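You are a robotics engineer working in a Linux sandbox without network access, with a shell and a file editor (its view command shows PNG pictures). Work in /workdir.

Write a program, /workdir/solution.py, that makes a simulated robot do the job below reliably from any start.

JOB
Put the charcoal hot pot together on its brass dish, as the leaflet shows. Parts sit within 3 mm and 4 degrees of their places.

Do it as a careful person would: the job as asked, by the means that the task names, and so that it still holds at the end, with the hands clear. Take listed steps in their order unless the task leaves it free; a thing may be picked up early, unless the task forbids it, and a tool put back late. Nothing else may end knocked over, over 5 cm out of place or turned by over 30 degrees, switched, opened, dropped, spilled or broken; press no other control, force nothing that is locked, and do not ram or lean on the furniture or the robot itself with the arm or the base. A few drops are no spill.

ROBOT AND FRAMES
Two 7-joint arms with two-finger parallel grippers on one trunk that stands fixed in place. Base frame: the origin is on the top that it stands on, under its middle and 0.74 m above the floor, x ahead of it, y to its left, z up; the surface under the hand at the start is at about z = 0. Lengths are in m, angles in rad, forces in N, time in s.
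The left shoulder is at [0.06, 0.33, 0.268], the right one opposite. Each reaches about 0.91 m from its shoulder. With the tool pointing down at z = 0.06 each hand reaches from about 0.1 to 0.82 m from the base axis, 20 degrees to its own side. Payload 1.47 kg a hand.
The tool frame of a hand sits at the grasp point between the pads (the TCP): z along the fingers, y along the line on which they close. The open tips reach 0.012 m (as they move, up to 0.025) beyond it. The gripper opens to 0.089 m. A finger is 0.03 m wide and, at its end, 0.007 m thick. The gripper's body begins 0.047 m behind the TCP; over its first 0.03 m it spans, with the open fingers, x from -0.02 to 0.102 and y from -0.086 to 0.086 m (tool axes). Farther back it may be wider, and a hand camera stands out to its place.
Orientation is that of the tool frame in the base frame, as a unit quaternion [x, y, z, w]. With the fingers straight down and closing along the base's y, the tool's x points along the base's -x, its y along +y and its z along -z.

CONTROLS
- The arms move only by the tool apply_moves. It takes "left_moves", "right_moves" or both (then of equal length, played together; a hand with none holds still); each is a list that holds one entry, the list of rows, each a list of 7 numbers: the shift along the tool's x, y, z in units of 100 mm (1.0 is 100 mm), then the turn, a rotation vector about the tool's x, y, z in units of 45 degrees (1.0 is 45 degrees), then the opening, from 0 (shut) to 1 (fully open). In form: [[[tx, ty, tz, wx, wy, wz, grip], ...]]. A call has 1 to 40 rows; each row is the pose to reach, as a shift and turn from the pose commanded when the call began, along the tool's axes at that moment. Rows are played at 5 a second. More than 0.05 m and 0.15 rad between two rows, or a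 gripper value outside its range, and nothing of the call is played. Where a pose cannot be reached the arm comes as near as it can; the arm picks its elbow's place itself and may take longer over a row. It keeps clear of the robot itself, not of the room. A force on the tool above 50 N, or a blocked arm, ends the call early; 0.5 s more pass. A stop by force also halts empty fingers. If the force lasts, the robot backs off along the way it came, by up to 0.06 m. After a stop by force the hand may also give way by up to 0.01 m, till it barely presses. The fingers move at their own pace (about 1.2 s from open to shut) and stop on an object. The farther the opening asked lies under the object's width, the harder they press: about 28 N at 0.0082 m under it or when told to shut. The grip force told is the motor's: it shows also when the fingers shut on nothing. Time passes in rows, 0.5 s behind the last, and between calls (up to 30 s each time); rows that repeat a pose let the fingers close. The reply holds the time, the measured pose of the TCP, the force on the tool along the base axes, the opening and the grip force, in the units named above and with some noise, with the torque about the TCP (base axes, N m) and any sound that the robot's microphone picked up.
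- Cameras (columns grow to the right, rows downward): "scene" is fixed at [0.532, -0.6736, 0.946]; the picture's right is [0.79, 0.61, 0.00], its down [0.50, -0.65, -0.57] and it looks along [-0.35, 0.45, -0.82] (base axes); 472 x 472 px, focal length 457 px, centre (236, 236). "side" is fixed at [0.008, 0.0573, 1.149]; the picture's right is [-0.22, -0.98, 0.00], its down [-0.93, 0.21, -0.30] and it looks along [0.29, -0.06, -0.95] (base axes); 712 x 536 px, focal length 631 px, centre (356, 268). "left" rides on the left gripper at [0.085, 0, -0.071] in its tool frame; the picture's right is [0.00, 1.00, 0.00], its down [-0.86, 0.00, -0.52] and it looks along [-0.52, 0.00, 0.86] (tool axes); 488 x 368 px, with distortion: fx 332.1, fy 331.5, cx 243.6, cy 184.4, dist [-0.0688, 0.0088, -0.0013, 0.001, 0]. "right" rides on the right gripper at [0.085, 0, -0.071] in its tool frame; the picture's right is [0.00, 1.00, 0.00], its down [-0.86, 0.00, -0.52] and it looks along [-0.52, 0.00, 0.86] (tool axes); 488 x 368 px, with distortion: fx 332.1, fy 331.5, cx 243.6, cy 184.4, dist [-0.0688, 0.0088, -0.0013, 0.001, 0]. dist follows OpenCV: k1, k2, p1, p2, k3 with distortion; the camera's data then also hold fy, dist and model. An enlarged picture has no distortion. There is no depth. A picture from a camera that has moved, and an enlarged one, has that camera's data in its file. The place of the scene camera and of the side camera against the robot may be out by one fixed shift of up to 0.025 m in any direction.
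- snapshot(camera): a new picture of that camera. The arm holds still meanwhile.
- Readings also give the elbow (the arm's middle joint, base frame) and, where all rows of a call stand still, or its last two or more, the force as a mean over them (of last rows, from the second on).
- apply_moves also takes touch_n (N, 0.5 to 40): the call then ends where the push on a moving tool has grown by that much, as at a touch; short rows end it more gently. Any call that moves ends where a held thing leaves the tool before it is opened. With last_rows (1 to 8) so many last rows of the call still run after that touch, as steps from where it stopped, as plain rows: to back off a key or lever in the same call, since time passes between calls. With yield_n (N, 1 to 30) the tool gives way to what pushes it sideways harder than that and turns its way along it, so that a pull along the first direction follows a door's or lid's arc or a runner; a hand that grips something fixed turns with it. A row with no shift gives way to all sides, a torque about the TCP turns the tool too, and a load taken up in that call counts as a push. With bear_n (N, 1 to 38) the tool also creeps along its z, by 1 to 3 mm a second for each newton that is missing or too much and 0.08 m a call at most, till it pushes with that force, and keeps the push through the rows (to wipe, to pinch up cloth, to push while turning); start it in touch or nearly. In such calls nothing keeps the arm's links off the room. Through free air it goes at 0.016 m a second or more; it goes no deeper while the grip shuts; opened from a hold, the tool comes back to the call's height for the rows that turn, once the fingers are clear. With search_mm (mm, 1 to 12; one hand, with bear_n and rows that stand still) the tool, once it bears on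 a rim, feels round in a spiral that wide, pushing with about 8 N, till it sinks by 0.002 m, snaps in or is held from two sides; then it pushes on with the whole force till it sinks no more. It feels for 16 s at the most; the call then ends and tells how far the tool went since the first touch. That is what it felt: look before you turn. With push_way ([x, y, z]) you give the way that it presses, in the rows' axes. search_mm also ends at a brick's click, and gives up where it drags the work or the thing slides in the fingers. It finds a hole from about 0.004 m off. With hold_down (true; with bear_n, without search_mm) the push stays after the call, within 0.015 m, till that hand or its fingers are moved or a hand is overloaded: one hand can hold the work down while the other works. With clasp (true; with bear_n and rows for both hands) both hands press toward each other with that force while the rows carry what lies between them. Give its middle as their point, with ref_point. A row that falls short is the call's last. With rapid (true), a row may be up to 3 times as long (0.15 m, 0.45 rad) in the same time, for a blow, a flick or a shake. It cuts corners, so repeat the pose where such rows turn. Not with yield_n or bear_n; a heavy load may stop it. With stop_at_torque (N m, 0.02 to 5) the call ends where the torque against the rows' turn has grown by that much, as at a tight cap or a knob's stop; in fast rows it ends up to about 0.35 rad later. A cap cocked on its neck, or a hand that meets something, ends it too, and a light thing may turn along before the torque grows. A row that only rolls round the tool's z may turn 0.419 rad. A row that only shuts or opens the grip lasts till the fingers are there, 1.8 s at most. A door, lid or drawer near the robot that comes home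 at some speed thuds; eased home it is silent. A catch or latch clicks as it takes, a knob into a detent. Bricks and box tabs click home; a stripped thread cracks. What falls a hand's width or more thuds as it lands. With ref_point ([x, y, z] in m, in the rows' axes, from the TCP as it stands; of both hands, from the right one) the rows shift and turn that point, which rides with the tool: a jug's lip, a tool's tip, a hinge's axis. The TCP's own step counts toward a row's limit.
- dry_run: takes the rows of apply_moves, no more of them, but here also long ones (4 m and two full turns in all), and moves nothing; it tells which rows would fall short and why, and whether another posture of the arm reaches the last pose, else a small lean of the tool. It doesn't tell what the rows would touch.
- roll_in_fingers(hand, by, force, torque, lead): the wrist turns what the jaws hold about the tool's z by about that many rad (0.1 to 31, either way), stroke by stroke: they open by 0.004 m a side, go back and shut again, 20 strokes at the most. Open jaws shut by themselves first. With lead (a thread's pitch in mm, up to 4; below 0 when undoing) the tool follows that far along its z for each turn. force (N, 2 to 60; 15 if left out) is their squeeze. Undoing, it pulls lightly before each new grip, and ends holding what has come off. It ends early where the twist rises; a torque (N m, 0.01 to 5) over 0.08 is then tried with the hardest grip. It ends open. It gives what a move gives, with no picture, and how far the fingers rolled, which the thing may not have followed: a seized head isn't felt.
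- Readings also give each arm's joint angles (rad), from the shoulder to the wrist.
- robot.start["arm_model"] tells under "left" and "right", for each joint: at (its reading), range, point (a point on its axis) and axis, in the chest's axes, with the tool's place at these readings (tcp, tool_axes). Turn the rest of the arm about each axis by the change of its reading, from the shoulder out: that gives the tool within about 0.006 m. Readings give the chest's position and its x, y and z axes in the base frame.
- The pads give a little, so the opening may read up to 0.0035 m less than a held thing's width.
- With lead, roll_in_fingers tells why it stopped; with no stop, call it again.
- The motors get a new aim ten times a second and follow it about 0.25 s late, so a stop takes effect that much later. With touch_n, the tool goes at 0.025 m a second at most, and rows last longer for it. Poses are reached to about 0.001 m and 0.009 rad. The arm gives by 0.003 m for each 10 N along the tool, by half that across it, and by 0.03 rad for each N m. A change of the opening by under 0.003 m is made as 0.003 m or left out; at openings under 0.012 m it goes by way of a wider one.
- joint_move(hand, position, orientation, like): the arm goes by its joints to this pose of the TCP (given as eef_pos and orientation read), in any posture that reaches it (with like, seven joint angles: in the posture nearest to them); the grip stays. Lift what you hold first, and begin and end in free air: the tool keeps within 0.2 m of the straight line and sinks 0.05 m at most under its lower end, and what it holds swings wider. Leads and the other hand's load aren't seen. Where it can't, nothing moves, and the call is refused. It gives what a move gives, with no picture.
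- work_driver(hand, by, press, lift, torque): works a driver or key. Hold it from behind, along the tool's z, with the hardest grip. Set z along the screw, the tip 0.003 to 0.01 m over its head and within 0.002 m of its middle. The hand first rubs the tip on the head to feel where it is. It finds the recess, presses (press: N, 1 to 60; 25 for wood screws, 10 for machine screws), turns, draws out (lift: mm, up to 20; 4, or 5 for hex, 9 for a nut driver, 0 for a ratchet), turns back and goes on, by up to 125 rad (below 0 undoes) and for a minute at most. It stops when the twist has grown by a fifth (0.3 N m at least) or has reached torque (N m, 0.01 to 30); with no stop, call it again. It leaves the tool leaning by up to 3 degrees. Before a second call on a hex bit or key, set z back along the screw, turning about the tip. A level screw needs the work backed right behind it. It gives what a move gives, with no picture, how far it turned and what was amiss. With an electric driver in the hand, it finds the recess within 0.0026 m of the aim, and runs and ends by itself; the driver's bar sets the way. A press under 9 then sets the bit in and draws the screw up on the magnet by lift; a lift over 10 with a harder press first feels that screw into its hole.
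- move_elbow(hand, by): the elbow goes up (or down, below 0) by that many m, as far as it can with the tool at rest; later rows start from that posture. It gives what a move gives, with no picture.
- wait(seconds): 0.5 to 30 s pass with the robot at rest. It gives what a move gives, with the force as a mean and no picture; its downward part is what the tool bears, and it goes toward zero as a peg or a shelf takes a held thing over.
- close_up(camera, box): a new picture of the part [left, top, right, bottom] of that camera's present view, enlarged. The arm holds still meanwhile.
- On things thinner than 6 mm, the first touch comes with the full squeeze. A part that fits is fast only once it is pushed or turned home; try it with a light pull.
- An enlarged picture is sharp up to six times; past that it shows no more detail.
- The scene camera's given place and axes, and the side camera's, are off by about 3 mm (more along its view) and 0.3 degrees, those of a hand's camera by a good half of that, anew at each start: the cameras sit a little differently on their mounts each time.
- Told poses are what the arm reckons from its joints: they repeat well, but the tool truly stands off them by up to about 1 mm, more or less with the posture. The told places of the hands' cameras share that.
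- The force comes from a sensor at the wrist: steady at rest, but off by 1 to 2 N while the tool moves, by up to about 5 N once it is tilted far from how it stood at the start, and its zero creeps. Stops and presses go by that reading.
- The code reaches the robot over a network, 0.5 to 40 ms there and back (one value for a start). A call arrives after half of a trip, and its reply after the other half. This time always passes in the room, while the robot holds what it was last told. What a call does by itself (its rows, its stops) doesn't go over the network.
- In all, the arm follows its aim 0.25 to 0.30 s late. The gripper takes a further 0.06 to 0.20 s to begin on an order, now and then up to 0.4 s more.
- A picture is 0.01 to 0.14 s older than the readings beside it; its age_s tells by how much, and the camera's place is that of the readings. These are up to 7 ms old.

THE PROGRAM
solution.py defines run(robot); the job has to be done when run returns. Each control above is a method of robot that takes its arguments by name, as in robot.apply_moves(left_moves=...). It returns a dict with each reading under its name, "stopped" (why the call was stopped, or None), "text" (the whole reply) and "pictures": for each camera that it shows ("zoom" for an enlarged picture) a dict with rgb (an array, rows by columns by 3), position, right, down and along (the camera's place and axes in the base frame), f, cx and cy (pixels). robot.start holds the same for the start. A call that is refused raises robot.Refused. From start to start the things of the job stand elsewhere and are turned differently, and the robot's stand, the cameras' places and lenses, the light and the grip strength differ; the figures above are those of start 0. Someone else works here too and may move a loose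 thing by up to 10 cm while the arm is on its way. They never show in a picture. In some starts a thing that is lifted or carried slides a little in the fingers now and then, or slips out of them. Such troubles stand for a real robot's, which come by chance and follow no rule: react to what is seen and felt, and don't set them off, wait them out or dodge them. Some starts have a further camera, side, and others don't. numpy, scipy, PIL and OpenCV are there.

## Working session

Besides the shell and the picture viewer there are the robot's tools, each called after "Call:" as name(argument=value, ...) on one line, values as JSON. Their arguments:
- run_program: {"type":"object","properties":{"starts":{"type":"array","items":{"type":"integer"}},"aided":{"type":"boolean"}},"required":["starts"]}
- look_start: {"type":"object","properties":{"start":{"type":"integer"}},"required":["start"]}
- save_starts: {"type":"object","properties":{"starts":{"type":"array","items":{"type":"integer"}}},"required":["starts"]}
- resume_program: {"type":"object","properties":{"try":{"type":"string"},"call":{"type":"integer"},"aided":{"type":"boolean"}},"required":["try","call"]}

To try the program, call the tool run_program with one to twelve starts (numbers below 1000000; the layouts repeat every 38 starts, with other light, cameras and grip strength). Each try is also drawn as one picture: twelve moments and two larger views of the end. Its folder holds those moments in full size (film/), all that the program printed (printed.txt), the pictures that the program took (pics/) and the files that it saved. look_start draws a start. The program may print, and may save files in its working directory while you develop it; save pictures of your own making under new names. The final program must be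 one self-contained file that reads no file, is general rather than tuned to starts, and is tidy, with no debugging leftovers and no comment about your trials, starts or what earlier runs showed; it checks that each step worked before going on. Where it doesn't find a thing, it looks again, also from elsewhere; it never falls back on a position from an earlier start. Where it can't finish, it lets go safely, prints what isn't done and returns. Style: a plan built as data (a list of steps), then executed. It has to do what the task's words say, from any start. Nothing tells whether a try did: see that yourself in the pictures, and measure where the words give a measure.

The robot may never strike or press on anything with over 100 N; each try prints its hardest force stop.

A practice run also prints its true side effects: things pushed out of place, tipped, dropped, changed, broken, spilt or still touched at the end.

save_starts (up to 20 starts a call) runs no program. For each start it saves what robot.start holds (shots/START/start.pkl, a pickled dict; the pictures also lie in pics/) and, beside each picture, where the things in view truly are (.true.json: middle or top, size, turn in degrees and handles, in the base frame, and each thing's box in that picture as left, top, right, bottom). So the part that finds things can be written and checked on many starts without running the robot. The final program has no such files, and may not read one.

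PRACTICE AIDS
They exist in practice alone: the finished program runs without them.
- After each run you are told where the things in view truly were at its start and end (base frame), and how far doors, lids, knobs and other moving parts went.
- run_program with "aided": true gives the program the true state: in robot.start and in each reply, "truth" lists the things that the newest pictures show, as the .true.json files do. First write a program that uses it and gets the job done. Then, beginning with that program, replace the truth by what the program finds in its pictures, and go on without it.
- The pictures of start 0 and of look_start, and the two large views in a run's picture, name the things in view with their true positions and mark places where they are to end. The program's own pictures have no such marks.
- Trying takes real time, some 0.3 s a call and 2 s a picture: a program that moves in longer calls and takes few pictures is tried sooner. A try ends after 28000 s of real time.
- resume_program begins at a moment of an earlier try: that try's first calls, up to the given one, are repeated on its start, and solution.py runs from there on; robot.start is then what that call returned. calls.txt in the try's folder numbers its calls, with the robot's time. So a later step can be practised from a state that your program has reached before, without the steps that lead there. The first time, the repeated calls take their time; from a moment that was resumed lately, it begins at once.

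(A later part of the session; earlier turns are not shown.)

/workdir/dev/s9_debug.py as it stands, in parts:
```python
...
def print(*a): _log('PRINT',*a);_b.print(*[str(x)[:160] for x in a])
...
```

```bash
cd /workdir; sed -n 1420,1762p solution.py
```

```text
            return fit(Body(shape, flat), views, others, 1.5 * MM, LEVEL)
        return body

    def relate(self, body, views):
        """Where a held part is, measured in each view against its base so that camera errors cancel.

        Gives None if no view shows both the part and the hot pot.
        """
        base, others = self.seated(PARTS[body.shape].base), self.bodies()
        firmness, pull, shifts = np.zeros((6, 6)), np.zeros(6), []
        for view in views:
            score, seen = best_fit(body, [view], others)
            if score < CONVINCING:
                firmness += inverse(LAST_KNOWN)
                continue
            step, spread = step_between(body, seen), doubt(seen, view, others, FREE)
            shift = self.sight(view, (LID, POT, DISH), seen)
            if shift is None:
                spread += UNSEEN
            else:
                shifts.append(shift * (1, 1, 0))
                blockers = [seen, *self.bodies(but=base.shape)]
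                below = fit(Body(base.shape, frame(shift) @ base.pose), [view], blockers, 1.5 * MM, SNUG)
                step -= step_between(base, below)
                spread += doubt(below, view, blockers, SNUG)
            firmness += inverse(spread)
            pull += inverse(spread) @ step
        if not shifts:
            return None
        moved = frame(np.mean(shifts, 0))
        self.site = moved @ self.site
        return Body(body.shape, moved @ nudged(body, np.linalg.solve(firmness, pull)).pose)

    # ------------------------------------------------------------ handling things

    def crowding(self, arm, tool, opening, bodies, floor=0.0):
        """How tight the hand's way to a pose is: 0 with room to spare, infinite in collision."""
        points = arm.cloud(tool, opening)
        points = np.vstack([points - share * APPROACH * tool[:3, 2] for share in (0, 0.5, 1)])
        room = min(clearance(points, [*bodies, self.other(arm).column], 0.02), self.off_walls(points))
        height = points[:, 2].min()
        if room < MM or height < floor + 4 * MM or not self.has_elbow_room(arm, tool):
            return np.inf
        return (1 - room / 0.02) ** 2 + 100 * max(0, BOARDS - height)

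    def choose_grasp(self, arm, body, grips, goals):
        """The easiest grip, grasp and goal pose for a body; `goals` lists the poses for a grasp."""
        others, options = self.bodies(but=body.shape), []
        floor = np.clip(cloud_of(body)[:, 2].min(), 0, BOARDS - 4 * MM)
        for grip in grips:
            for grasp, oddness in grip.options(body.shape.fold):
                tool = body.pose @ grasp
                lean = tilt_of(tool @ FLIP)
                cost = arm.strain(tool) + 0.8 * oddness + 0.6 * lean + 0.3 * sum(
                    length(turn_of(inverse(tool) @ earlier)) < 0.5 for earlier in self.tried)
                blocked = any(is_near(tool, pose, 0.01, 0.2) for pose in self.blocked)
                if lean < LEAN and cost < np.inf and not blocked:
                    options.append((cost, grip, grasp))
        choices = []
        for cost, grip, grasp in sorted(options, key=lambda option: option[0]):
            if len(choices) >= 12 and cost > -choices[11][0]:
                break
            tool = body.pose @ grasp
            if clearance(cloud_of(body), arm.limbs(tool, grip.opening), MM) < 0.3 * MM:
                continue
            cost += self.crowding(arm, tool, grip.opening, others, floor)
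            if cost < np.inf:
                cost += not self.overlooks(arm, drawn_back(tool), middle_of(body))
                ends = ranked((-arm.strain(goal @ grasp) - 6 * tilt_of(goal), goal)
                              for goal in goals(grasp) if tilt_of(goal @ grasp @ FLIP) < LEAN)
                rated = ((ease - cost - self.crowding(arm, goal @ grasp, grip.width + 7 * MM, others),
                          grip, grasp, goal) for ease, goal in ends if ease > -np.inf)
                free = (choice for choice in rated if choice[0] > -np.inf)
                choices = ranked([*choices, *itertools.islice(free, 6)])
        for _, grip, grasp, goal in choices[:24]:
            tool = body.pose @ grasp
            if self.can_travel(arm, drawn_back(tool), tool, lifted(tool, 0.06),
                               lifted(goal @ grasp, 0.06), goal @ grasp):
                return grip, grasp, goal
            self.tried.append(tool)
        return None

    def pick(self, body, grips, goals):
        """Take a part up; gives the arm that holds it and the goal pose that suits its grasp."""
        shape, others, nearer = body.shape, self.bodies(but=body.shape), self.arm_for(middle_of(body))
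        for arm, step_aside in itertools.product((nearer, self.other(nearer)), (self.stand_by, self.park)):
            step_aside(self.other(arm))
            choice = self.choose_grasp(arm, body, grips, goals)
            if choice:
                break
        else:
            raise NoGrasp(f"neither hand has a way to take the {shape.name} as it lies")
        grip, grasp, goal = choice
        self.tried.append(body.pose @ grasp)
        self.make_way(arm, [body.pose @ grasp])
        arm.grip(grip.opening)
        self.travel(arm, drawn_back(body.pose @ grasp))
        score, body = best_fit(body, [arm.look(cloud_of(body))], others, LEVEL)
        if score < CONVINCING:
            raise Trouble(f"the {shape.name} has moved")
        arm.feel(body.pose @ grasp, 6, 5 * MM)
        if length((inverse(arm.pose) @ body.pose @ grasp)[:3, 3]) > 5 * MM:
            self.blocked.append(body.pose @ grasp)
            raise Trouble(f"the fingers met something on their way to the {shape.name}")
        arm.grip(0)
        if abs(arm.opening - grip.width) > min(5 * MM, 0.7 * grip.width):
            raise Trouble(f"the fingers missed the {shape.name}")
        arm.note_load(body)
        self.taken = body.pose, arm.opening
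        del self.loose[shape]
        arm.go(lifted(arm.pose, 0.025), step=0.01)
        score, body = best_fit(arm.load(), [arm.look(cloud_of(arm.load()))], others)
        if score >= CONVINCING:
            arm.note_load(body)
        return arm, goal

    def over_seat(self, body, height, share=0.5):
        """The pose above a part's seat that is nearest to how the part is turned.

        It follows only a share of the offset of the part's base, lest errors add up.
        """
        x, y, yaw = share * self.offsets[PARTS[body.shape].base]
        turn = yaw - self.offset_of(body)[2] if body.shape.fold else 0.0
        return lifted(self.seat(body.shape, x, y, yaw_of(body.pose) - yaw_of(self.site) + turn), height)

    def sits(self, body, share):
        """Whether a part is within a share of the tolerance, going both by its base and by the dish."""
        return all(is_near(self.over_seat(body, 0, way), body.pose, *share * TOLERANCE) for way in (0, 1))

    def still_holds(self, arm):
        width = self.taken[1]
        return abs(arm.opening - width) < min(8 * MM, 0.6 * width)

    def line_up(self, arm, height):
        """Bring the held part level and square over its seat, with the other hand watching."""
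        self.stand_by(self.other(arm))
        for _ in range(4):
            if not self.still_holds(arm):
                raise Trouble(f"the {arm.held.shape.name} has slipped from the fingers")
            side, own = (self.close_look(hand, arm.load()) for hand in (self.other(arm), arm))
            side.fingers += arm.limbs()
            body = self.relate(arm.load(), [side, own])
            if not body:
                raise Trouble(f"the {arm.held.shape.name} is not over its seat")
            arm.note_load(body)
            arm.go(arm.placing(self.over_seat(body, height)), step=0.01)
            if length(cloud_of(body) - cloud_of(arm.load())).max() < 4 * MM:
                return
        raise Trouble(f"the {body.shape.name} does not keep still in the fingers")

    def insert(self, arm, seat):
        """Carry the held part over its seat and lower it, from halt to halt, until it rests there."""
        shape = arm.held.shape
        halts = np.array(PARTS[shape].halts) * MM
        self.travel(arm, arm.placing(lifted(seat, halts[0])))
        for halt, below in zip(halts, halts[1:]):
            for aside in [0 * UP] + [MM * heading(angle) for angle in around(3)]:
                self.line_up(arm, halt)
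                start, goal = arm.pose, frame(aside) @ arm.placing(self.over_seat(arm.load(), below))
                arm.feel(goal, 4, 2 * MM if below == halts[-1] else 5 * MM)
                if arm.pose[2, 3] - goal[2, 3] < 2.7 * MM:
                    break
                arm.go(start, step=0.01)
            else:
                raise Trouble(f"the {shape.name} does not go down")

    def let_go(self, arm):
        """Open the fingers a little and draw the hand back."""
        if arm.held:
            self.loose[arm.held.shape], arm.held = arm.load(), None
        if arm.asked_opening == 0:
            arm.grip(max(arm.opening + 7 * MM, 14 * MM))
        with suppress(OutOfReach):
            arm.feel(drawn_back(arm.pose), 8, 5 * MM)

    def free_spot(self, arm, shape):
        """A bare, even place on the arm's side of the dish where a part can be stood."""
        middle = self.site[:3, 3] + (-0.04, 0.27 * arm.side, 0)
        sweep = Sweep(self.look_at(arm, middle, 0.38), middle[:2] - 0.12, middle[:2] + 0.12)
        disc = np.vstack([ring(r, 5 * MM)[:, :3] for r in np.arange(0.005, shape.radius + 0.02, 0.004)])
        clutter = sum(np.hypot(*sweep.under(point)[:2]) for point in disc) / len(disc)
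        taken = np.vstack([cloud_of(body)[::3, :2] for body in self.bodies(but=shape) + [self.seated(POT)]])
        spots = []
        for row, column in itertools.product(range(0, len(clutter), 3), repeat=2):
            spot = middle + (column * sweep.CELL - 0.12, row * sweep.CELL - 0.12, 0)
            room = length(taken - spot[:2]).min() - shape.radius
            strain = arm.strain(pointing_down(spot + 0.05 * UP, bearing(spot - arm.shoulder)))
            spots.append((20 * min(room, 0.06) - 10 * clutter[row, column] - strain, spot))
        return ranked(spots)[0][1]

    def set_down(self, arm, pose):
        """Stand the held part at a pose on the table or a board."""
        goal = arm.placing(pose)
        self.make_way(arm, [goal])
        self.travel(arm, lifted(goal, 0.03))
        arm.feel(lifted(goal, -0.015), 6, 3 * MM)
        self.let_go(arm)

    def set_aside(self, shape):
        """Take a part to a free spot, and leave it there as upright as one grasp allows."""
        spot = self.free_spot(self.arm_for(middle_of(self.loose[shape])), shape)
        self.set_down(*self.pick(self.locate(shape), PARTS[shape].grips,
                                 lambda grasp: resting_poses(shape, grasp, spot)))

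    def make_room(self):
        """Stand parts further off if they lie where the hot pot will be."""
        for shape in list(PARTS)[1:]:
            room = 0.1 if SEATS[shape] > SEATS[POT] else 0.06
            if self.off_axis(cloud_of(self.loose[shape])).min() < room:
                self.set_aside(shape)

    def fit_part(self, shape):
        """Fetch a part and put it on its seat."""
        self.check_site()
        body = self.locate(shape)
        if self.tried and self.built[-1] is not DISH and self.off_axis(cloud_of(body)).min() > LID.radius:
            self.review(self.built[-1], self.side_views())
        if shape is self.misfit or not self.sits(body, 0.5):
            seats = [self.seated(shape).pose @ spun(turn) for turn in around(shape.fold or 12)]
            try:
                arm, seat = self.pick(body, PARTS[shape].grips[:1], lambda grasp: seats)
            except NoGrasp:
                self.set_aside(shape)
                raise
            self.misfit = None
            self.insert(arm, seat)
            self.let_go(arm)
        self.check_fit(shape)
        self.tried.clear()

    def check_fit(self, shape):
        """Check from both sides that a part sits in its place, and the pot and lid under it in theirs.

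        The first tries have to come closer than later ones.
        """
        views = self.side_views(self.loose[shape])
        body = self.measure(self.loose[shape], views)
        if not body:
            raise Trouble(f"the {shape.name} does not show on its seat")
        del self.loose[shape]
        self.built.append(shape)
        self.offsets[shape] = self.offset_of(body)
        for lower in (POT, LID):
            if lower in self.built[:-1]:
                self.review(lower, views)
        if not self.sits(body, min(0.7 + 0.07 * len(self.tried), CLOSE_ENOUGH)):
            self.go_back_to(shape)

    def review(self, shape, views):
        """Check that a fitted part has not been jolted off its seat."""
        body = self.measure(self.seated(shape), views)
        if body:
            self.offsets[shape] = self.offset_of(body)
        if not (body and self.sits(body, CLOSE_ENOUGH)):
            self.go_back_to(shape)

    def go_back_to(self, shape):
        """Take off what stands on a part that has to be fitted again."""
        self.misfit = shape
        while shape in self.built:
            top = self.built.pop()
            self.loose[top] = self.seated(top)
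            if top is not shape:
                self.set_aside(top)
        raise Trouble(f"the {shape.name} does not sit in its place")

    def build_up_to(self, shape):
        """Fit a part, after any earlier one that had to come off again."""
        while shape not in self.built:
            self.fit_part(next(part for part in PARTS if part not in self.built))

    def clear_hands(self):
        """Put back what a hand still holds, and take both hands out to their sides."""
        for arm in self.arms:
            if arm.held:
                arm.grip(0)
                if self.still_holds(arm):
                    self.set_down(arm, self.taken[0])
                    continue
                body = arm.load()
                floor = SEATS[body.shape] if self.off_axis(body.pose[:3, 3]) < 0.015 else BOARDS
                arm.note_load(Body(body.shape, lifted(body.pose, floor - body.pose[2, 3])))
            if arm.asked_opening < FULL_OPENING:
                self.let_go(arm)
        for arm in sorted(self.arms, key=lambda arm: arm.side * (arm.pose[1, 3] - self.site[1, 3])):
            self.park(arm)

    def give_up(self):
        """Leave nothing in the hands: what cannot be put back is lowered onto what is under it."""
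        for _ in range(2):
            with suppress(Trouble):
                self.clear_hands()
            for arm in [arm for arm in self.arms if arm.held]:
                with suppress(Trouble):
                    arm.feel(lifted(arm.pose, -cloud_of(arm.load())[:, 2].min()), 6, 3 * MM)
                    self.let_go(arm)


# ---------------------------------------------------------------- the plan

Step = namedtuple("Step", "title action arguments", defaults=[()])
PLAN = [
    Step("find the brass dish", Job.find_site),
    Step("calibrate the hand cameras", Job.calibrate),
    Step("find the parts", Job.survey),
    Step("make room round the dish", Job.make_room),
    Step("fit the ash pan", Job.build_up_to, [PAN]),
    Step("fit the fire stand", Job.build_up_to, [STAND]),
    Step("find the fire stand's window", Job.find_window),
    Step("fit the iron grate", Job.build_up_to, [GRATE]),
    Step("fit the charcoal briquette", Job.build_up_to, [BRIQUETTE]),
    Step("fit the copper pot", Job.build_up_to, [POT]),
    Step("fit the broth divider", Job.build_up_to, [DIVIDER]),
    Step("fit the ring lid", Job.build_up_to, [LID]),
    Step("fit the chimney pipe", Job.build_up_to, [PIPE]),
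    Step("fit the damper cap", Job.build_up_to, [CAP]),
    Step("take the hands clear", Job.clear_hands)]


def carry_out(job, step):
    """Do one step, and again with clear hands after trouble; tells whether it got done."""
    job.tried.clear()
    troubles = []
    while len(troubles) < TRIES and troubles.count(NotFound) < SEARCHES:
        try:
            if troubles:
                job.clear_hands()
            step.action(job, *step.arguments)
            return True
        except Trouble as trouble:
            print(f"{step.title}: {trouble}")
            troubles.append(type(trouble))
    return False


def run(robot):
    job = Job(robot)
    for number, step in enumerate(PLAN):
        if not carry_out(job, step):
            job.give_up()
            print("Not done:", "; ".join(left.title for left in PLAN[number:]))
            return
    print("The hot pot is put together.")
```

```bash
cd /workdir/dev; cat mk.sh; cat s9_debug.py; ls; cat e14.py
```

```text
cd /workdir/dev; cat s0_head.py s1_shapes.py s2_vision.py s3_arm.py s4_job.py $@ > ../solution.py; python -c "import ast;ast.parse(open('/workdir/solution.py').read())"; wc -l ../solution.py


# ---- development hooks (never in the final file)
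import time as _t, pickle as _p, traceback as _tb, builtins as _b
_LOG=open('log.txt','w');_S=dict(t=0,n=0,t0=_t.time(),calls=0)
def _log(*a): _b.print(f"{_S['t']:6.1f} c{_S['calls']}",*a,file=_LOG,flush=True)
def print(*a): _log('PRINT',*a);_b.print(*[str(x)[:160] for x in a])
def _ps(p): return f"{(p[:3,3]*1000).round(1)} tilt {tilt_of(p)/DEG:.1f} yaw {yaw_of(p)/DEG:.1f}"
def _st(s): return f"{(s[:3]*1000).round(1)} {(s[3:]/DEG).round(1)}"
def _wrap(cls,name,after=None,before=None):
    f=getattr(cls,name)
    def g(*a,**k):
        if before: before(*a,**k)
        r=f(*a,**k)
        if after: after(r,*a,**k)
        return r
    setattr(cls,name,g)
def _read(r,arm,reply): _S['t']=reply.get('time',0);_S['last']=reply
_wrap(Arm,'read',_read)
def _look(v,arm,points=None):
    _S['n']+=1;v.n=_S['n'];v.who=arm.name[0]
    _p.dump(dict(png=cv2.imencode('.png',v.rgb)[1],f=v.focal,c=v.centre+.5,pose=v.camera,tool=v.tool,opening=arm.opening),open(f'v{v.n:03d}.pkl','wb'))
_wrap(Arm,'look',_look)
_FITS=[]
_bf=best_fit
def best_fit(body,views,blockers=(),slack=FREE):
    t=_t.process_time();q,b=_bf(body,views,blockers,slack)
    _log(f"   fit#{len(_FITS)}",body.shape.name,[v.who+str(v.n) for v in views],f"q {q:.2f} n {sum(len(v.edges_of(b,blockers)) for v in views)} moved",_st(step_between(body,b)),f"{_t.process_time()-t:.1f}s")
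    _FITS.append(dict(name=body.shape.name,guess=body.pose,pose=b.pose,q=q,views=[v.n for v in views],slack=slack,blockers=[(o.shape.name,o.pose) for o in [*blockers,*(views[0].fingers[2:] if views else [])]]))
    return q,b
for _n in('relate','measure'): _wrap(Job,_n,lambda r,job,body,*a,_n=_n:_log('  '+_n,body.shape.name,r and f'{(job.offset_of(r)*(1000,1000,1/DEG)).round(1)} z {(r.pose[2,3]-SEATS[r.shape])*1000:.1f} tilt {tilt_of(r.pose)/DEG:.1f}'))
_wrap(Job,'locate',lambda r,job,s:_log(' located',s.name,_ps(r.pose),(middle_of(r)*1000).round(1)))
_wrap(Job,'fit_part',lambda r,job,p:_log(' DONE',p.name,'site',_ps(job.site),'offset',(job.offsets[p]*(1000,1000,1/DEG)).round(1)))
_wrap(Job,'free_spot',lambda r,*a:_log(' spot',r.round(3)))
_wrap(Job,'choose_grasp',lambda r,job,arm,body,*a:_log(' grasp',arm.name,*(('pitch',round(tilt_of(r[1]@FLIP)/DEG),arm.polar(body.pose@r[1]).round(2),arm.polar(r[2]@r[1]).round(2),'tilt',round(tilt_of(r[2])/DEG)) if r else ['none'])))
_wrap(Arm,'feel',lambda r,arm,goal,force,step:_log('  feel',r,'left',((goal[:3,3]-arm.pose[:3,3])*1000).round(1),'F',_S['last'][arm.name+'_ft_force'],str(_S['last']['stopped'])[:60]))
_wrap(Arm,'grip',lambda r,arm,o:o<.089 and _log('  grip',arm.name,round(o,4),arm.opening))
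_wrap(Arm,'can_follow',lambda r,arm,o:r or _log('  cannot follow'))
_wrap(Sweep,'find',lambda r,sw,shape,*a,**k:_log('  sweep',shape.name,[(round(float(q),2),(middle_of(b)*1000).round().tolist(),round(tilt_of(b.pose)/DEG)) for q,b in r[:3]]))
_wrap(Job,'park',lambda r,job,arm:_log('  park',arm.name,np.round(arm.joints,2)))
_wrap(Arm,'unwind',lambda r,arm,p:_log('  UNWIND',arm.name,arm.is_at(p)))
_co=carry_out
def carry_out(job,step):
    _log('STEP',step.title)
    if _S.get('state'):
        s=_S.pop('state');N={x.name:x for x in [*SEATS,LEAFLET]};job.site=s['site'];job.built=[N[n] for n in s['built']];job.loose={N[n]:Body(N[n],p) for n,p in s['loose']}
        for a,c in zip(job.arms,s['cam']): a.camera_error=c
        job.offsets.update({N[n]:np.r_[o[:2],0] for n,o in s.get('offsets',{}).items()})
        if LEAFLET in job.loose: job.fixtures[LEAFLET]=job.loose.pop(LEAFLET);job.wall=cloud_of(job.fixtures[LEAFLET])[:,0].max()+.01
    _p.dump(dict(site=job.site,offsets={p.name:o for p,o in job.offsets.items()},built=[s.name for s in job.built],loose=[(s.name,b.pose) for s,b in {**job.loose,**job.fixtures}.items() if s is not MAST],cam=[a.camera_error for a in job.arms],title=step.title),open(f"state{_S['calls']}.pkl",'wb'))
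    r=_co(job,step)
    if 'truth' in _S:
        T=_S['truth'];d=np.array(T['brass dish']['centre'])
        _log(' TRUE',*[f"{n.split()[-1]}{((np.array(t['centre'])-d*(1,1,0))*1000).round().astype(int).tolist()}y{t['yaw']:.0f}t{t['tilt']}" for n,t in T.items() if length((t['centre']-d)[:2])<.03])
    if step.action.__name__=='calibrate': _log(' calib',[(a.camera_error*1000).round(2) for a in job.arms],_ps(job.site))
    return r
class _R:
    def __init__(s,r): s.r=r
    def __getattr__(s,k):
        f=getattr(s.r,k)
        if k in('start','Refused'): return f
        def g(**a):
            _S['calls']+=1
            r=f(**a)
            if r.get('truth'): _S.setdefault('truth',{}).update({t['name']:t for t in (r['truth']['things'] if isinstance(r['truth'],dict) else r['truth'])})
            if k=='apply_moves' and 'out of reach' in r['text']: _log('   SHORT',[r[n+'_eef_pos']+r[n+'_joint angles'] for n in('left','right') if n+'_moves' in a])
            if k=='dry_run' and 'fall short' in r['text']: _log('   dry',r['text'][:200])
            if k=='apply_moves' and (r['stopped'] and 'touch_n' not in a or r.get('sound')): _log('   STOP',r['stopped'],r.get('sound'))
            return r
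        return g
_run=run
def _resume(s):
    _S['state']=s;del PLAN[:[x.title for x in PLAN].index(s['title'])]
def run(robot):
    for n in('left','right'):
        if n not in robot.start['pictures']: robot.start['pictures'][n]=robot.snapshot(camera=n)['pictures'][n]
    try: _run(_R(robot))
    except Exception: _log(_tb.format_exc());raise
    finally:
        _p.dump(_FITS,open('fits.pkl','wb'));_b.print(f"robot {_S['t']:.0f}s real {_t.time()-_S['t0']:.0f}s cpu {_t.process_time():.0f}s pics {_S['n']}")
acc.py
bak010
bak015
bak021
bak027
bak030
bak035
base0.py
chk32.py
chk37.py
chk38.py
e1.py
e10.py
e11.py
e12.py
e13.py
e14.py
e15.py
e16.py
e2.py
e3.py
e4.py
e5.py
e6.py
e7.py
e8.py
e9.py
ed.py
final_a.py
final_b.py
hw.py
hw2.py
hw3.py
lib.py
m.png
mk.sh
mont.py
mv.py
o1.txt
o2.txt
rings.py
rs.sh
s0_head.py
s1_shapes.py
s2_stub.py
s2_vision.py
s3_arm.py
s4_job.py
s9_debug.py
sf.py
shapefit.py
st.py
t1.py
t2.py
t3.py
t4.py
t4s.py
t5.py
t6.py
t_survey.py
test_survey.py
tidy.py
v1.py
v2.py
v3.py
x1.py
x10.py
x11.py
x12.py
x13.py
x14.py
x15.py
x16.py
x17.py
x18.py
x2.py
x3.py
x4.py
x5.py
x6.py
x7.py
x8.py
x9.py
x_cap.py
x_drop.py
x_lid.py
x_mis.py
x_move.py
x_rel.py
x_res.py
x_shift.py
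y1.py
y2.py
y3.py
y4.py
y5.py
y6.py
from lib import *
from multiprocessing import Pool
def pv(f):
    d=json.load(open(f[:-3]+'json'));d['rgb']=cv2.imread(f)[...,::-1].copy()
    c=camera_pose(d);m=np.eye(4);m[:3]=np.c_[[0,1,0],[-.856,0,-.517],[-.517,0,.856],[.085,0,-.071]]
    return View(d,c,c@inverse(m),.089)
def work(a):
    run,x,y,yaw,name=a.split(',');x,y,yaw=float(x),float(y),float(yaw);shape=globals()[name]
    upto={GRATE:BRIQUETTE,PAN:STAND}.get(shape,shape)
    B={p:Body(p,frame((x*MM,y*MM,SEATS[p]),yaw*DEG*UP)) for p in list(SEATS)[:list(SEATS).index(upto)+1]}
    o=lambda p:[b for q,b in B.items() if q is not p];found=[]
    for f in sorted(glob.glob(f'/workdir/runs/{run}/pics/*zoom.png'))[::-1]:
        v=pv(f)
        if length(v.eye[:2]-(x*MM,y*MM))<.2 or v.sees(cloud_of(B[DISH])[::10]).mean()<.6 or v.sees(cloud_of(B[shape])[::10]).mean()<.9: continue
        if quality(fit(B[shape],[v],o(shape),3.5*MM,LEVEL,12),[v],o(shape))<.55: continue
        qd,d=best_fit(B[DISH],[v],o(DISH),LEVEL)
        if qd<.6 or any(np.sign(w.eye[1]-y*MM)==np.sign(v.eye[1]-y*MM) for w in found): continue
        v.camera=frame(middle_of(B[DISH])-middle_of(d))@v.camera;v.f=f[-12:-9];found.append(v)
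        if len(found)==2: break
    if not found: print(a,'NOT FOUND');return np.zeros((240,320,3),np.uint8)
    q,b=best_fit(B[shape],found,o(shape))
    print(run,shape.name,[v.f for v in found],f'q {q:.2f}',((b.pose-B[shape].pose)[:3,3]*1000).round(1),'yaw',round(wrap(yaw_of(b.pose)/DEG-yaw,360),1),'tilt',round(tilt_of(b.pose)/DEG,1),flush=True)
    im=cv2.resize(found[0].rgb[::-1,::-1],(320,240));cv2.putText(im,run[9:]+' '+name,(4,16),0,.55,(0,255,255),2);return im
if __name__=='__main__':
    with Pool(2) as p: I=p.map(work,sys.argv[1:],1)
    I+=[0*I[0]]*(-len(I)%4);cv2.imwrite('m.png',np.vstack([np.hstack(I[k:k+4]) for k in range(0,len(I),4)])[...,::-1])
```

```bash
cd /workdir; python - <<'E'
import re
for s in (250,251):
    L=[l.split() for l in open(f'runs/038_start{s}/calls.txt')]
    t0=0;out=[]
    for l in L:
        t=float(l[1]);k=dict(apply_moves='',close_up='c',dry_run='d',move_elbow='e',joint_move='j')[l[3]]
        out.append(f"{l[0]}:{t-t0:.1f}" if not k else k);t0=t
    print(s,' '.join(out[60:]))
E
```

```text
250 61:2.9 e c 64:3.9 c 66:3.0 c 68:3.0 c d 71:4.6 72:1.6 c d 75:4.5 76:1.6 d 78:4.6 79:3.6 e c d 83:2.8 c d 86:3.1 c 88:2.9 89:1.7 90:1.3 c 92:4.9 93:0.8 c c 96:2.7 97:2.9 98:1.8 99:2.7 d 101:4.6 102:3.3 103:1.5 c c c d 108:4.6 109:0.9 c d 112:3.0 e c d 116:2.2 117:3.9 c 119:3.1 120:1.9 121:1.3 c 123:5.2 124:2.1 c c 127:2.8 128:1.5 c c 131:2.5 132:2.6 133:1.5 134:2.7 d 136:4.6 137:2.7 138:2.1 c c d 142:2.2 d 144:4.6 145:4.6 146:1.9 c d 149:4.5 150:1.8 c d 153:4.5 154:1.8 c d 157:2.9 c c c d 162:4.6 163:1.9 e c d 167:2.8 c d 170:1.9 171:3.0 c 173:3.0 174:1.7 175:1.3 c 177:5.1 c c 180:3.0 181:4.2 182:1.4 183:2.7 d 185:4.8 186:2.9 187:2.2 c c c d 192:4.5 193:2.4 c d 196:2.8 c d 199:3.1 c d 202:3.2 c d 205:3.2 c d 208:2.7 c d 211:1.8 212:3.3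 c 214:3.0 215:1.8 216:1.3 c 218:5.0 219:0.7 c c 222:2.8 223:4.1 224:1.5 225:2.8 d 227:4.6 228:1.8 229:1.7 c c c d 234:4.5 235:1.3 c d 238:3.0 c d 241:4.5 c d 244:3.0 c d 247:1.2 248:4.6 249:1.5 c 251:4.0 252:4.6 253:1.5 e 255:4.0 e 257:1.2 d 259:4.6 260:1.6 c d 263:4.5 264:1.6 d 266:4.6 267:1.3 c d 270:3.0 c d 273:4.5 274:1.4 c c d 278:1.1 279:4.0 c 281:3.4 282:1.7 283:1.4 c 285:5.9 286:1.7 c c 289:4.0 290:1.7 c c 293:3.8 294:2.8 295:1.3 296:2.7 d 298:4.6 299:1.7 300:1.5 c c d 304:2.5 c d 307:4.2 c d 310:3.0 c d 313:2.2 314:4.5 315:0.8 e c 318:3.3 319:1.7 320:1.3 c 322:5.9 323:2.7 c c 326:4.7 327:3.7 c c 330:4.6 331:4.6 332:0.9 333:1.5 334:2.8 d 336:4.6 337:2.9 338:2.1 c c c d 343:4.5 344:1.0 c d 347:2.8 c d 350:2.1 351:3.1 c 353:2.9 354:1.6 355:1.3 c 357:5.3 358:2.2 c c 361:3.7 362:2.8 c c 365:3.6 366:0.9 c c 369:3.6 370:1.4 371:1.3 372:2.7 d 374:4.6 375:0.9 376:2.2 c c c d 381:4.5 382:2.4 c d 385:3.0 c d 388:1.5 389:3.6 c 391:2.9 392:1.7 393:1.3 c 395:4.8 c c 398:2.5 399:0.9 c c 402:2.8 403:1.7 404:1.4 405:2.7 d 407:4.5 408:3.0 409:1.7 c c d 413:2.2 c d 416:4.5 417:1.6 c d 420:2.8 c d 423:1.7 424:3.0 c 426:2.9 427:1.7 428:1.4 c 430:4.8 431:1.4 c c 434:2.6 435:0.9 c c 438:2.4 439:1.8 440:1.3 441:2.8 d 443:4.5 444:2.2 445:2.1 c c 448:9.3 449:1.5 450:4.6 451:1.5
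251 c 62:3.0 e c 65:4.0 c 67:3.0 e c 70:3.0 c d 73:4.5 74:1.6 c d 77:4.6 78:1.6 d 80:4.6 81:3.4 c d 84:2.8 c d 87:3.2 c 89:2.7 90:1.8 91:1.4 c 93:4.2 c c 96:2.8 97:3.0 98:1.5 99:2.8 d 101:4.6 102:2.9 103:1.4 c c c d 108:4.6 109:2.1 c d 112:3.0 c d 115:1.9 116:3.0 c 118:2.9 119:1.8 120:1.4 c 122:5.3 123:1.6 c c 126:2.8 127:1.6 c c 130:2.7 131:2.6 132:1.3 133:2.8 d 135:4.7 136:3.4 137:2.1 c c d 141:2.2 d 143:4.6 144:4.6 145:1.8 c d 148:4.6 149:1.7 c d 152:4.6 153:1.8 c d 156:3.0 c c c d 161:4.0 e c d 165:2.8 c d 168:1.9 169:3.2 c 171:3.1 172:2.2 173:1.3 c 175:5.4 176:4.2 c c 179:3.0 180:3.9 181:1.4 182:2.8 d 184:4.6 185:2.8 e 187:2.2 c c c d 192:4.6 193:2.7 c d 196:2.8 c d 199:1.8 200:4.6 201:1.6 c 203:2.8 204:2.3 205:1.4 c 207:5.0 208:2.4 c c 211:3.1 212:4.0 213:1.3 214:2.8 d 216:4.6 217:2.8 218:1.8 c c c d 223:4.6 224:1.8 c d 227:3.0 c d 230:1.2 231:3.6 c 233:3.4 234:2.0 235:1.4 c 237:5.8 238:1.9 c c 241:3.8 242:1.8 c c 245:5.2 246:2.6 247:1.4 248:2.8 d 250:4.6 251:2.8 252:1.8 c c d 256:2.6 c d 259:4.2 e c d 263:3.0 c d 266:4.6 c d 269:3.0 c d 272:1.9 273:4.6 274:2.4 c 276:3.3 277:1.8 278:1.4 c 280:6.2 281:2.7 c c 284:5.0 285:3.8 c c 288:5.2 289:4.6 290:1.0 291:1.5 292:2.8 d 294:4.2 295:2.4 c c c d 300:4.6 301:0.7 c d 304:2.8 c d 307:2.2 308:3.4 c 310:3.0 311:1.6 312:1.3 c 314:5.3 315:2.8 c c 318:3.7 319:2.8 c c 322:3.8 323:0.9 c c 326:3.2 327:1.4 328:1.3 329:2.8 d 331:3.8 332:1.9 c c c d 337:4.6 338:2.4 c d 341:3.0 c d 344:1.6 345:3.2 c 347:2.7 348:1.8 349:1.4 c 351:5.0 352:1.0 c c 355:3.6 356:1.0 c c 359:3.0 360:1.9 361:1.4 362:2.8 d 364:4.6 365:3.3 366:1.8 c c d 370:2.2 c d 373:4.6 374:1.0 c d 377:2.8 c d 380:4.6 c d 383:2.8 c d 386:2.0 387:4.5 c 389:2.9 390:1.8 391:1.3 c 393:4.9 394:1.2 c c 397:3.4 398:1.0 c c 401:3.3 402:1.6 403:1.4 404:2.8 d 406:4.6 407:2.3 408:2.0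 c c 411:10.7 412:1.5 413:4.6 414:1.6 e
```

```bash
cd /workdir/dev; sh mk.sh s9_debug.py
```

```text
1842 ../solution.py
```

Call:
run_program(starts=[250,251], aided=true)

```text
start 250: the program ran to its end; ended at 707 s after 401 calls; force stops 0; side effects: none; picture: runs/039_start250/film.png
truly, at the start (base frame, m): brass dish middle [0.355, -0.08, 0.01], turned -99.0 degrees; ash pan middle [0.136, 0.124, 0.013], turned 29.0 degrees; brass fire stand middle [0.236, 0.355, 0.041], turned 77.0 degrees; iron grate middle [0.189, -0.282, 0.025], turned -4.0 degrees; charcoal briquette middle [0.319, 0.122, 0.03], turned -95.0 degrees; copper hot pot middle [0.484, 0.328, 0.07], turned -52.0 degrees; broth divider middle [0.213, -0.485, 0.029], turned -70.0 degrees; copper ring lid middle [0.438, -0.444, 0.032], turned 81.0 degrees; chimney pipe middle [0.418, 0.092, 0.036], turned 140.0 degrees; damper cap middle [0.418, -0.274, 0.027], turned -168.0 degrees; hot pot leaflet middle [0.63, -0.11, 0.133], turned -90.0 degrees; white board middle [0.344, 0.241, 0.005], turned -95.0 degrees; cream board middle [0.338, -0.404, 0.005], turned -82.0 degrees
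truly, at the end (base frame, m): brass dish middle [0.355, -0.08, 0.01], turned -99.0 degrees; brass fire stand middle [0.354, -0.079, 0.036], turned 76.0 degrees; iron grate middle [0.355, -0.08, 0.06], turned 16.0 degrees; charcoal briquette middle [0.354, -0.079, 0.071], turned -104.0 degrees; copper hot pot middle [0.355, -0.079, 0.117], turned -103.0 degrees; broth divider middle [0.367, -0.066, 0.094], turned -43.0 degrees; copper ring lid middle [0.355, -0.079, 0.141], turned 76.0 degrees; chimney pipe middle [0.355, -0.08, 0.191], turned 156.0 degrees; damper cap middle [0.355, -0.08, 0.227], turned -151.0 degrees; cream board middle [0.338, -0.404, 0.005], turned -82.0 degrees; white board middle [0.344, 0.241, 0.005], turned -95.0 degrees; bamboo tray middle [0.528, 0.6, 0.011], turned -90.0 degrees
The hot pot is put together.
robot 707s real 575s cpu 116s pics 120

start 251: the program ran to its end; ended at 872 s after 478 calls; force stops 0; side effects: none; picture: runs/039_start251/film.png
truly, at the start (base frame, m): brass dish middle [0.333, -0.186, 0.01], turned -101.0 degrees; ash pan middle [0.158, -0.011, 0.013], turned -25.0 degrees; brass fire stand middle [0.245, 0.244, 0.041], turned -80.0 degrees; iron grate middle [0.143, -0.442, 0.021], turned -72.0 degrees; charcoal briquette middle [0.327, -0.033, 0.026], turned 17.0 degrees; copper hot pot middle [0.462, 0.229, 0.07], turned 114.0 degrees; broth divider middle [0.215, -0.629, 0.029], turned 26.0 degrees; copper ring lid middle [0.479, -0.552, 0.032], turned -94.0 degrees; chimney pipe middle [0.481, 0.006, 0.036], turned -40.0 degrees; damper cap middle [0.32, -0.375, 0.027], turned 60.0 degrees; cream board middle [0.333, -0.474, 0.005], turned -88.0 degrees; hot pot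 leaflet middle [0.65, -0.202, 0.133], turned -91.0 degrees; white board middle [0.363, 0.14, 0.005], turned -90.0 degrees
truly, at the end (base frame, m): brass dish middle [0.333, -0.186, 0.01], turned -101.0 degrees; ash pan middle [0.333, -0.186, 0.018], turned -25.0 degrees; brass fire stand middle [0.334, -0.186, 0.036], turned -139.0 degrees; iron grate middle [0.334, -0.185, 0.06], turned 41.0 degrees; charcoal briquette middle [0.334, -0.186, 0.071], turned 101.0 degrees; copper hot pot middle [0.334, -0.187, 0.117], turned 41.0 degrees; broth divider middle [0.34, -0.169, 0.094], turned -20.0 degrees; copper ring lid middle [0.334, -0.186, 0.141], turned 41.0 degrees; chimney pipe middle [0.333, -0.186, 0.191], turned -85.0 degrees; damper cap middle [0.334, -0.186, 0.227], turned 104.0 degrees; white board middle [0.363, 0.14, 0.005], turned -90.0 degrees; cream board middle [0.333, -0.474, 0.005], turned -88.0 degrees; bamboo tray middle [0.528, 0.5, 0.011], turned -90.0 degrees
fit the chimney pipe: the chimney pipe has moved
The hot pot is put together.
robot 872s real 724s cpu 160s pics 144
```

```bash
cd /workdir; cp dev/final_b.py solution.py; for s in 250 251; do echo == $s; grep -E "STOP|PRINT|feel|measure|calib|relate" runs/039_start$s/log.txt | cut -c1-170; done
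```

```text
== 250
  42.3 c22 STEP calibrate the hand cameras
  99.8 c52  calib [array([ 1.76,  2.89, -0.25]), array([ 0.22, -0.17, -1.47])] [354.9 -79.5   0. ] tilt 0.0 yaw 0.0
 170.3 c88   feel None left [-0.4 -0.5  0.6] F [-0.2, -0.4, -0.1] None
 178.3 c94   relate ash pan [ 0.7 -0.8  0. ] z 20.0 tilt 0.3
 183.7 c96   feel None left [-0.3  0.2 -0.3] F [0.0, -0.8, -0.5] None
 188.2 c98   feel None left [-0.2 -0.2 -0.2] F [-0.5, -0.6, -0.2] None
 198.1 c104   measure ash pan [ 0.5 -0.2  0. ] z 0.1 tilt 0.0
 222.0 c119   feel None left [ 0.1  0.1 -0.1] F [0.1, -0.3, 0.1] None
 232.3 c126   relate fire stand [ 1.8 -0.7  0. ] z 39.1 tilt 0.6
 236.8 c128   feel None left [ 0.3 -0.3  1. ] F [0.1, -0.4, -2.1] None
 236.8 c130   relate fire stand [-0.2  0.6  0. ] z 16.8 tilt 0.3
 242.1 c132   feel None left [ 0.3 -0.6 -0.2] F [-0.6, 0.2, 0.0] None
 246.4 c134   feel None left [-0.5  0.4 -0.6] F [0.0, -0.3, -0.1] None
 255.9 c140   measure fire stand [-0.5  0.2  0. ] z 0.1 tilt 0.0
 308.3 c173   feel None left [-0.  -0.4 -0. ] F [0.0, 0.0, 0.0] None
 316.3 c179   relate iron grate [-1.7  0.6  0. ] z 31.7 tilt 0.1
 323.0 c181   feel None left [-0.5  0.  -0.6] F [-1.0, -0.7, 1.8] None
 327.1 c183   feel None left [-0.2  0.3 -0.1] F [0.0, 0.2, -0.3] None
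 336.8 c189   measure iron grate [-0.  -0.   0.1] z 0.1 tilt 0.0
 357.4 c202   feel None left [-0.5  0.7 -0.2] F [-0.8, -0.5, -0.4] None
 364.8 c208   relate charcoal briquette [ 0.7 -0.5  0.9] z 33.1 tilt 0.5
 371.7 c210   feel None left [ 0.1 -0.9 -0.7] F [-0.3, -0.5, 0.6] None
 375.8 c212   feel None left [0.1 0.4 0.6] F [-0.5, -0.6, -0.5] None
 386.1 c218   measure charcoal briquette [-0.5  0.9 -0.7] z 0.1 tilt 0.0
 409.5 c231   feel None left [-0.4 -0.2  0.2] F [-0.3, -0.1, -0.2] None
 419.9 c238   relate copper pot [-0.   0.2 -0.1] z 46.7 tilt 0.1
 424.9 c240   feel None left [0.5 0.4 0.3] F [-0.4, -0.3, -5.0] None
 424.9 c242   relate copper pot [-0.7 -0.3 -0.4] z 19.5 tilt 0.1
 431.0 c244   feel None left [-0.  -0.5  0.1] F [-0.4, -0.5, -4.5] None
 435.1 c246   feel None left [-0.2 -0.2 -0.1] F [-0.3, -0.3, -0.5] None
 443.0 c252   measure copper pot [ 0.  -0.1  0.1] z 0.1 tilt 0.0
 470.4 c268   feel None left [-0.  -0.2 -0.2] F [0.1, 0.0, 0.1] None
 483.7 c275   relate broth divider [-0.3  1.  -0.1] z 116.6 tilt 1.1
 491.6 c277   feel None left [-0.  -0.4  0.7] F [0.0, -0.1, -1.0] None
 491.6 c279   relate broth divider [ 0.7 -0.4  0.3] z 41.5 tilt 0.5
 501.1 c282   feel None left [-0.1  0.1 -0.8] F [0.3, 0.1, -0.5] None
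 505.2 c284   feel None left [-0.5  0.   0.4] F [0.0, -0.2, 0.0] None
 515.2 c290   measure broth divider [ 0.1 -0.4  0.3] z -0.0 tilt 0.0
 515.2 c290   measure copper pot [ 0.1 -0.1  0.2] z 0.0 tilt 0.0
 540.0 c303   feel None left [ 0.2  0.1 -0.8] F [0.0, -0.1, 0.0] None
 550.1 c310   relate ring lid [ 0.4  0.9 -0. ] z 69.5 tilt 0.7
 556.6 c312   feel None left [0.8 0.6 0.1] F [0.0, -0.1, -1.7] None
 556.6 c314   relate ring lid [-1.1 -0.3  0.1] z 15.5 tilt 0.2
 561.3 c316   feel None left [-0.3  0.3  0.4] F [0.1, 0.0, -1.8] None
 561.3 c318   relate ring lid [ 0.5 -0.6  0.6] z 8.1 tilt 0.3
 566.5 c320   feel None left [-0.1 -0.2  0. ] F [0.0, -0.1, -1.7] None
 570.8 c322   feel None left [ 0.5 -0.2 -0.7] F [0.3, -0.1, 0.0] None
 578.5 c328   measure ring lid [-0.2 -0.  -0.2] z 0.1 tilt 0.0
 578.5 c328   measure copper pot [ 0.1 -0.2  0.3] z 0.1 tilt 0.0
 603.2 c341   feel None left [0.5 0.3 0.9] F [0.1, -0.5, -0.4] None
 611.2 c347   relate chimney pipe [ 0.2 -0.4  0. ] z 20.4 tilt 0.3
 615.0 c349   feel None left [-0.7  0.3 -0.2] F [0.2, -0.5, -1.2] None
 615.0 c351   relate chimney pipe [ 0.5 -0.6  0. ] z 16.3 tilt 0.7
 619.7 c353   feel None left [ 0.  -0.2 -0.3] F [0.2, -0.6, -1.2] None
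 624.0 c355   feel None left [-0.2  0.   0.1] F [0.4, -0.4, -0.3] None
 633.1 c361   measure chimney pipe [ 0.3 -0.7  0. ] z 0.0 tilt 0.0
 633.1 c361   measure copper pot [ 0.1 -0.1  0.2] z 0.1 tilt 0.0
 633.1 c361   measure ring lid [-0.2 -0.  -0.2] z 0.1 tilt 0.0
 659.4 c376   feel None left [0.5 0.4 0.2] F [-0.3, -0.2, -0.5] None
 668.7 c383   relate damper cap [-0.1 -0.5  0. ] z 16.7 tilt 0.7
 672.2 c385   feel None left [ 0.6 -0.2 -0.4] F [0.0, -0.2, -0.8] None
 672.2 c387   relate damper cap [-0.  -0.4  0. ] z 11.2 tilt 0.8
 676.4 c389   feel None left [-0.1  0.1  0.8] F [0.0, -0.1, -0.6] None
 680.5 c391   feel None left [ 0.2 -0.5 -0.4] F [-0.2, -0.2, -0.3] None
 689.4 c397   measure damper cap [-0.5 -0.7  0. ] z 0.0 tilt 0.0
 689.4 c397   measure copper pot [0.1 0.1 0.3] z 0.0 tilt 0.0
 689.4 c397   measure ring lid [-0.2 -0.1 -0.2] z 0.1 tilt 0.0
 707.4 c401 PRINT The hot pot is put together.
== 251
  44.3 c24 STEP calibrate the hand cameras
 102.2 c54  calib [array([ 0.67, -0.94,  0.94]), array([ 0.02, -0.18, -3.03])] [ 333.1 -185.8    0. ] tilt 0.0 yaw 0.0
 172.3 c89   feel None left [-0.7 -0.1 -0.3] F [-0.1, 0.4, 0.5] None
 180.3 c95   relate ash pan [-0.2  0.5  0. ] z 22.5 tilt 0.3
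 185.7 c97   feel None left [-0.3  0.5 -0.6] F [-0.4, 1.6, 2.5] None
 190.1 c99   feel None left [-0.3 -0.1  0.3] F [-0.2, 0.5, 0.1] None
 199.3 c105   measure ash pan [ 0.1 -0.3  0. ] z 0.1 tilt 0.0
 221.4 c118   feel None left [ 0.2  0.1 -0.8] F [-0.1, 0.4, 0.3] None
 231.4 c125   relate fire stand [-0.8  0.1  0. ] z 39.8 tilt 0.2
 236.0 c127   feel None left [ 0.3 -0.5  0.6] F [-0.1, 0.3, -2.0] None
 236.0 c129   relate fire stand [-0.3  0.2  0. ] z 17.4 tilt 0.1
 241.6 c131   feel None left [-0.2  0.3 -0.9] F [-0.1, 0.4, -1.7] None
 245.9 c133   feel None left [-0.1  0.2 -0.2] F [-0.1, 0.3, 0.3] None
 256.4 c139   measure fire stand [0.3 0.  0. ] z 0.1 tilt 0.0
 306.9 c171   feel None left [-0.7 -0.3 -0.1] F [-0.1, -0.2, -0.2] None
 319.8 c178   relate iron grate [-0.3  0.5  0. ] z 31.1 tilt 0.3
 326.9 c180   feel None left [ 0.3  0.1 -0.4] F [-0.1, -0.3, -1.0] stopped in row 17 (right hand): the force on the tool change
 331.0 c182   feel None left [-0.  -0.3  0.3] F [-0.3, -0.4, -0.5] None
 343.0 c189   measure iron grate [-0.3  0.2  0.1] z 0.2 tilt 0.0
 367.1 c203   feel None left [-0.3  0.1  0.7] F [-0.2, 0.7, -1.1] None
 377.7 c210   relate charcoal briquette [-0.1 -0.1 -0.1] z 33.6 tilt 0.6
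 384.4 c212   feel None left [-0.4  0.1 -0.3] F [-0.1, 0.2, -0.4] None
 388.9 c214   feel None left [ 0.6  0.2 -1. ] F [-0.1, 0.1, 0.0] None
 398.1 c220   measure charcoal briquette [ 0.8 -0.   0.1] z 0.0 tilt 0.0
 422.5 c233   feel None left [ 0.2  0.3 -0.5] F [-0.1, 0.3, 0.3] None
 433.2 c240   relate copper pot [-0.6 -0.   0.5] z 47.2 tilt 0.5
 438.5 c242   feel None left [ 0.2 -0.1 -0.3] F [-0.1, 0.4, -4.6] None
 438.5 c244   relate copper pot [ 0.7 -0.1 -0.3] z 20.4 tilt 0.3
 445.8 c246   feel None left [-0.4 -0.3 -0.9] F [0.1, 0.7, -2.8] None
 450.1 c248   feel None left [ 0.3 -0.4  0.3] F [0.0, 0.3, 0.1] None
 459.2 c254   measure copper pot [-0.  -0.7 -0.4] z 0.1 tilt 0.0
 500.8 c276   feel None left [-0.7 -0.5  0.3] F [-0.7, -0.1, -0.6] None
 512.6 c283   relate broth divider [ 0.5 -0.5 -0.1] z 117.2 tilt 0.8
 520.4 c285   feel None left [ 0.2 -1.   0.1] F [-0.9, -0.3, -1.8] None
 520.4 c287   relate broth divider [ 0.7  4.5 -0.4] z 44.2 tilt 1.1
 525.2 c290   relate broth divider [-0.2 -3.3 -0.7] z 41.6 tilt 0.8
 534.6 c292   feel None left [-0.2  0.2 -5.1] F [-0.5, -0.5, -0.6] stopped in row 20 (right hand): the force on the tool change
 536.2 c295   relate broth divider [-0.5 -0.7  0.2] z 40.0 tilt 1.7
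 540.6 c298   relate broth divider [-0.6  0.1 -0.4] z 42.3 tilt 0.6
 550.5 c301   feel None left [ 0.6  0.1 -0.7] F [-0.4, 0.1, -1.5] None
 554.8 c303   feel None left [ 0.1  0.1 -0.2] F [-0.7, -0.2, -0.8] None
 561.5 c308   measure broth divider [ 0.6 -0.4 -0.5] z 0.0 tilt 0.0
 561.5 c308   measure copper pot [ 0.1 -0.6 -0.3] z 0.1 tilt 0.0
 598.3 c327   feel None left [-0.2  0.1  0.3] F [-0.6, -0.5, -0.6] None
 611.1 c334   relate ring lid [-1.   0.2 -0.6] z 67.4 tilt 0.4
 615.3 c337   relate ring lid [ 0.4 -0.2  0. ] z 70.5 tilt 0.3
 622.2 c339   feel None left [ 0.4 -0.4  0.5] F [-0.6, 0.0, -2.4] None
 622.2 c341   relate ring lid [-0.9  0.5 -0.7] z 15.0 tilt 0.2
 627.6 c343   feel None left [0.9 0.2 0.2] F [-1.1, -0.3, -2.5] None
 627.6 c345   relate ring lid [-0.2 -0.7  0.4] z 7.4 tilt 0.2
 633.5 c347   feel None left [ 0.4 -0.3  0.1] F [-0.8, -0.1, -2.6] None
 637.8 c349   feel None left [ 0.5  0.3 -0.5] F [-0.9, -0.2, -1.1] None
 650.7 c356   measure ring lid [ 0.4 -0.4 -0.3] z 0.1 tilt 0.0
 650.7 c356   measure copper pot [ 0.  -0.7 -0.4] z 0.0 tilt 0.0
 673.3 c368 PRINT fit the chimney pipe: the chimney pipe has moved
 676.5 c369   feel None left [ 0.4 -0.1 -0.2] F [0.3, 0.3, 0.3] None
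 741.1 c404   measure ring lid [ 0.4 -0.3 -0.2] z 0.1 tilt 0.0
 754.1 c410   feel None left [-0.2  0.5  0.6] F [0.1, 0.4, 0.6] None
 763.6 c417   relate chimney pipe [-0.5  0.3  0. ] z 22.0 tilt 0.6
 767.6 c419   feel None left [-0.1  0.1  0.3] F [0.0, 0.4, -0.6] None
 767.6 c421   relate chimney pipe [ 0.1 -1.1  0. ] z 15.9 tilt 0.4
 772.1 c423   feel None left [ 0.3 -0.2 -0.2] F [0.2, 0.4, -0.5] None
 776.4 c425   feel None left [ 0.1  0.  -0.2] F [0.3, 0.5, -0.1] None
 785.8 c431   measure chimney pipe [-0.3  0.1  0. ] z -0.1 tilt 0.0
 785.8 c431   measure copper pot [ 0.  -0.8 -0.4] z 0.1 tilt 0.0
 785.8 c431   measure ring lid [ 0.4 -0.4 -0.2] z 0.1 tilt 0.0
 822.7 c453   feel None left [-0.4 -0.5 -0. ] F [-0.2, -1.0, -1.0] None
 831.8 c460   relate damper cap [ 0.6 -0.   0. ] z 16.7 tilt 0.6
 836.0 c462   feel None left [ 0.4 -0.2 -1.1] F [-0.3, -0.9, -1.0] None
 836.0 c464   relate damper cap [-0.3  0.5  0. ] z 11.0 tilt 1.5
 841.0 c466   feel None left [-0.2 -0.  -0.2] F [-0.2, -0.8, -1.3] None
 845.3 c468   feel None left [0.6 0.5 0.3] F [-0.3, -0.6, -1.1] None
 854.4 c474   measure damper cap [-0.2 -0.2  0. ] z -0.1 tilt 0.0
 854.4 c474   measure copper pot [ 0.1 -0.7 -0.2] z -0.0 tilt 0.0
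 854.4 c474   measure ring lid [ 0.4 -0.4 -0.2] z -0.1 tilt 0.0
 871.6 c478 PRINT The hot pot is put together.
```

```bash
cd /workdir; cat > dev/probe.py <<'E'
def run(robot):
    print(robot.start.get("stopped"), "|", robot.start["text"][:150])
E
cp dev/probe.py solution.py
```

```text
(no output)
```

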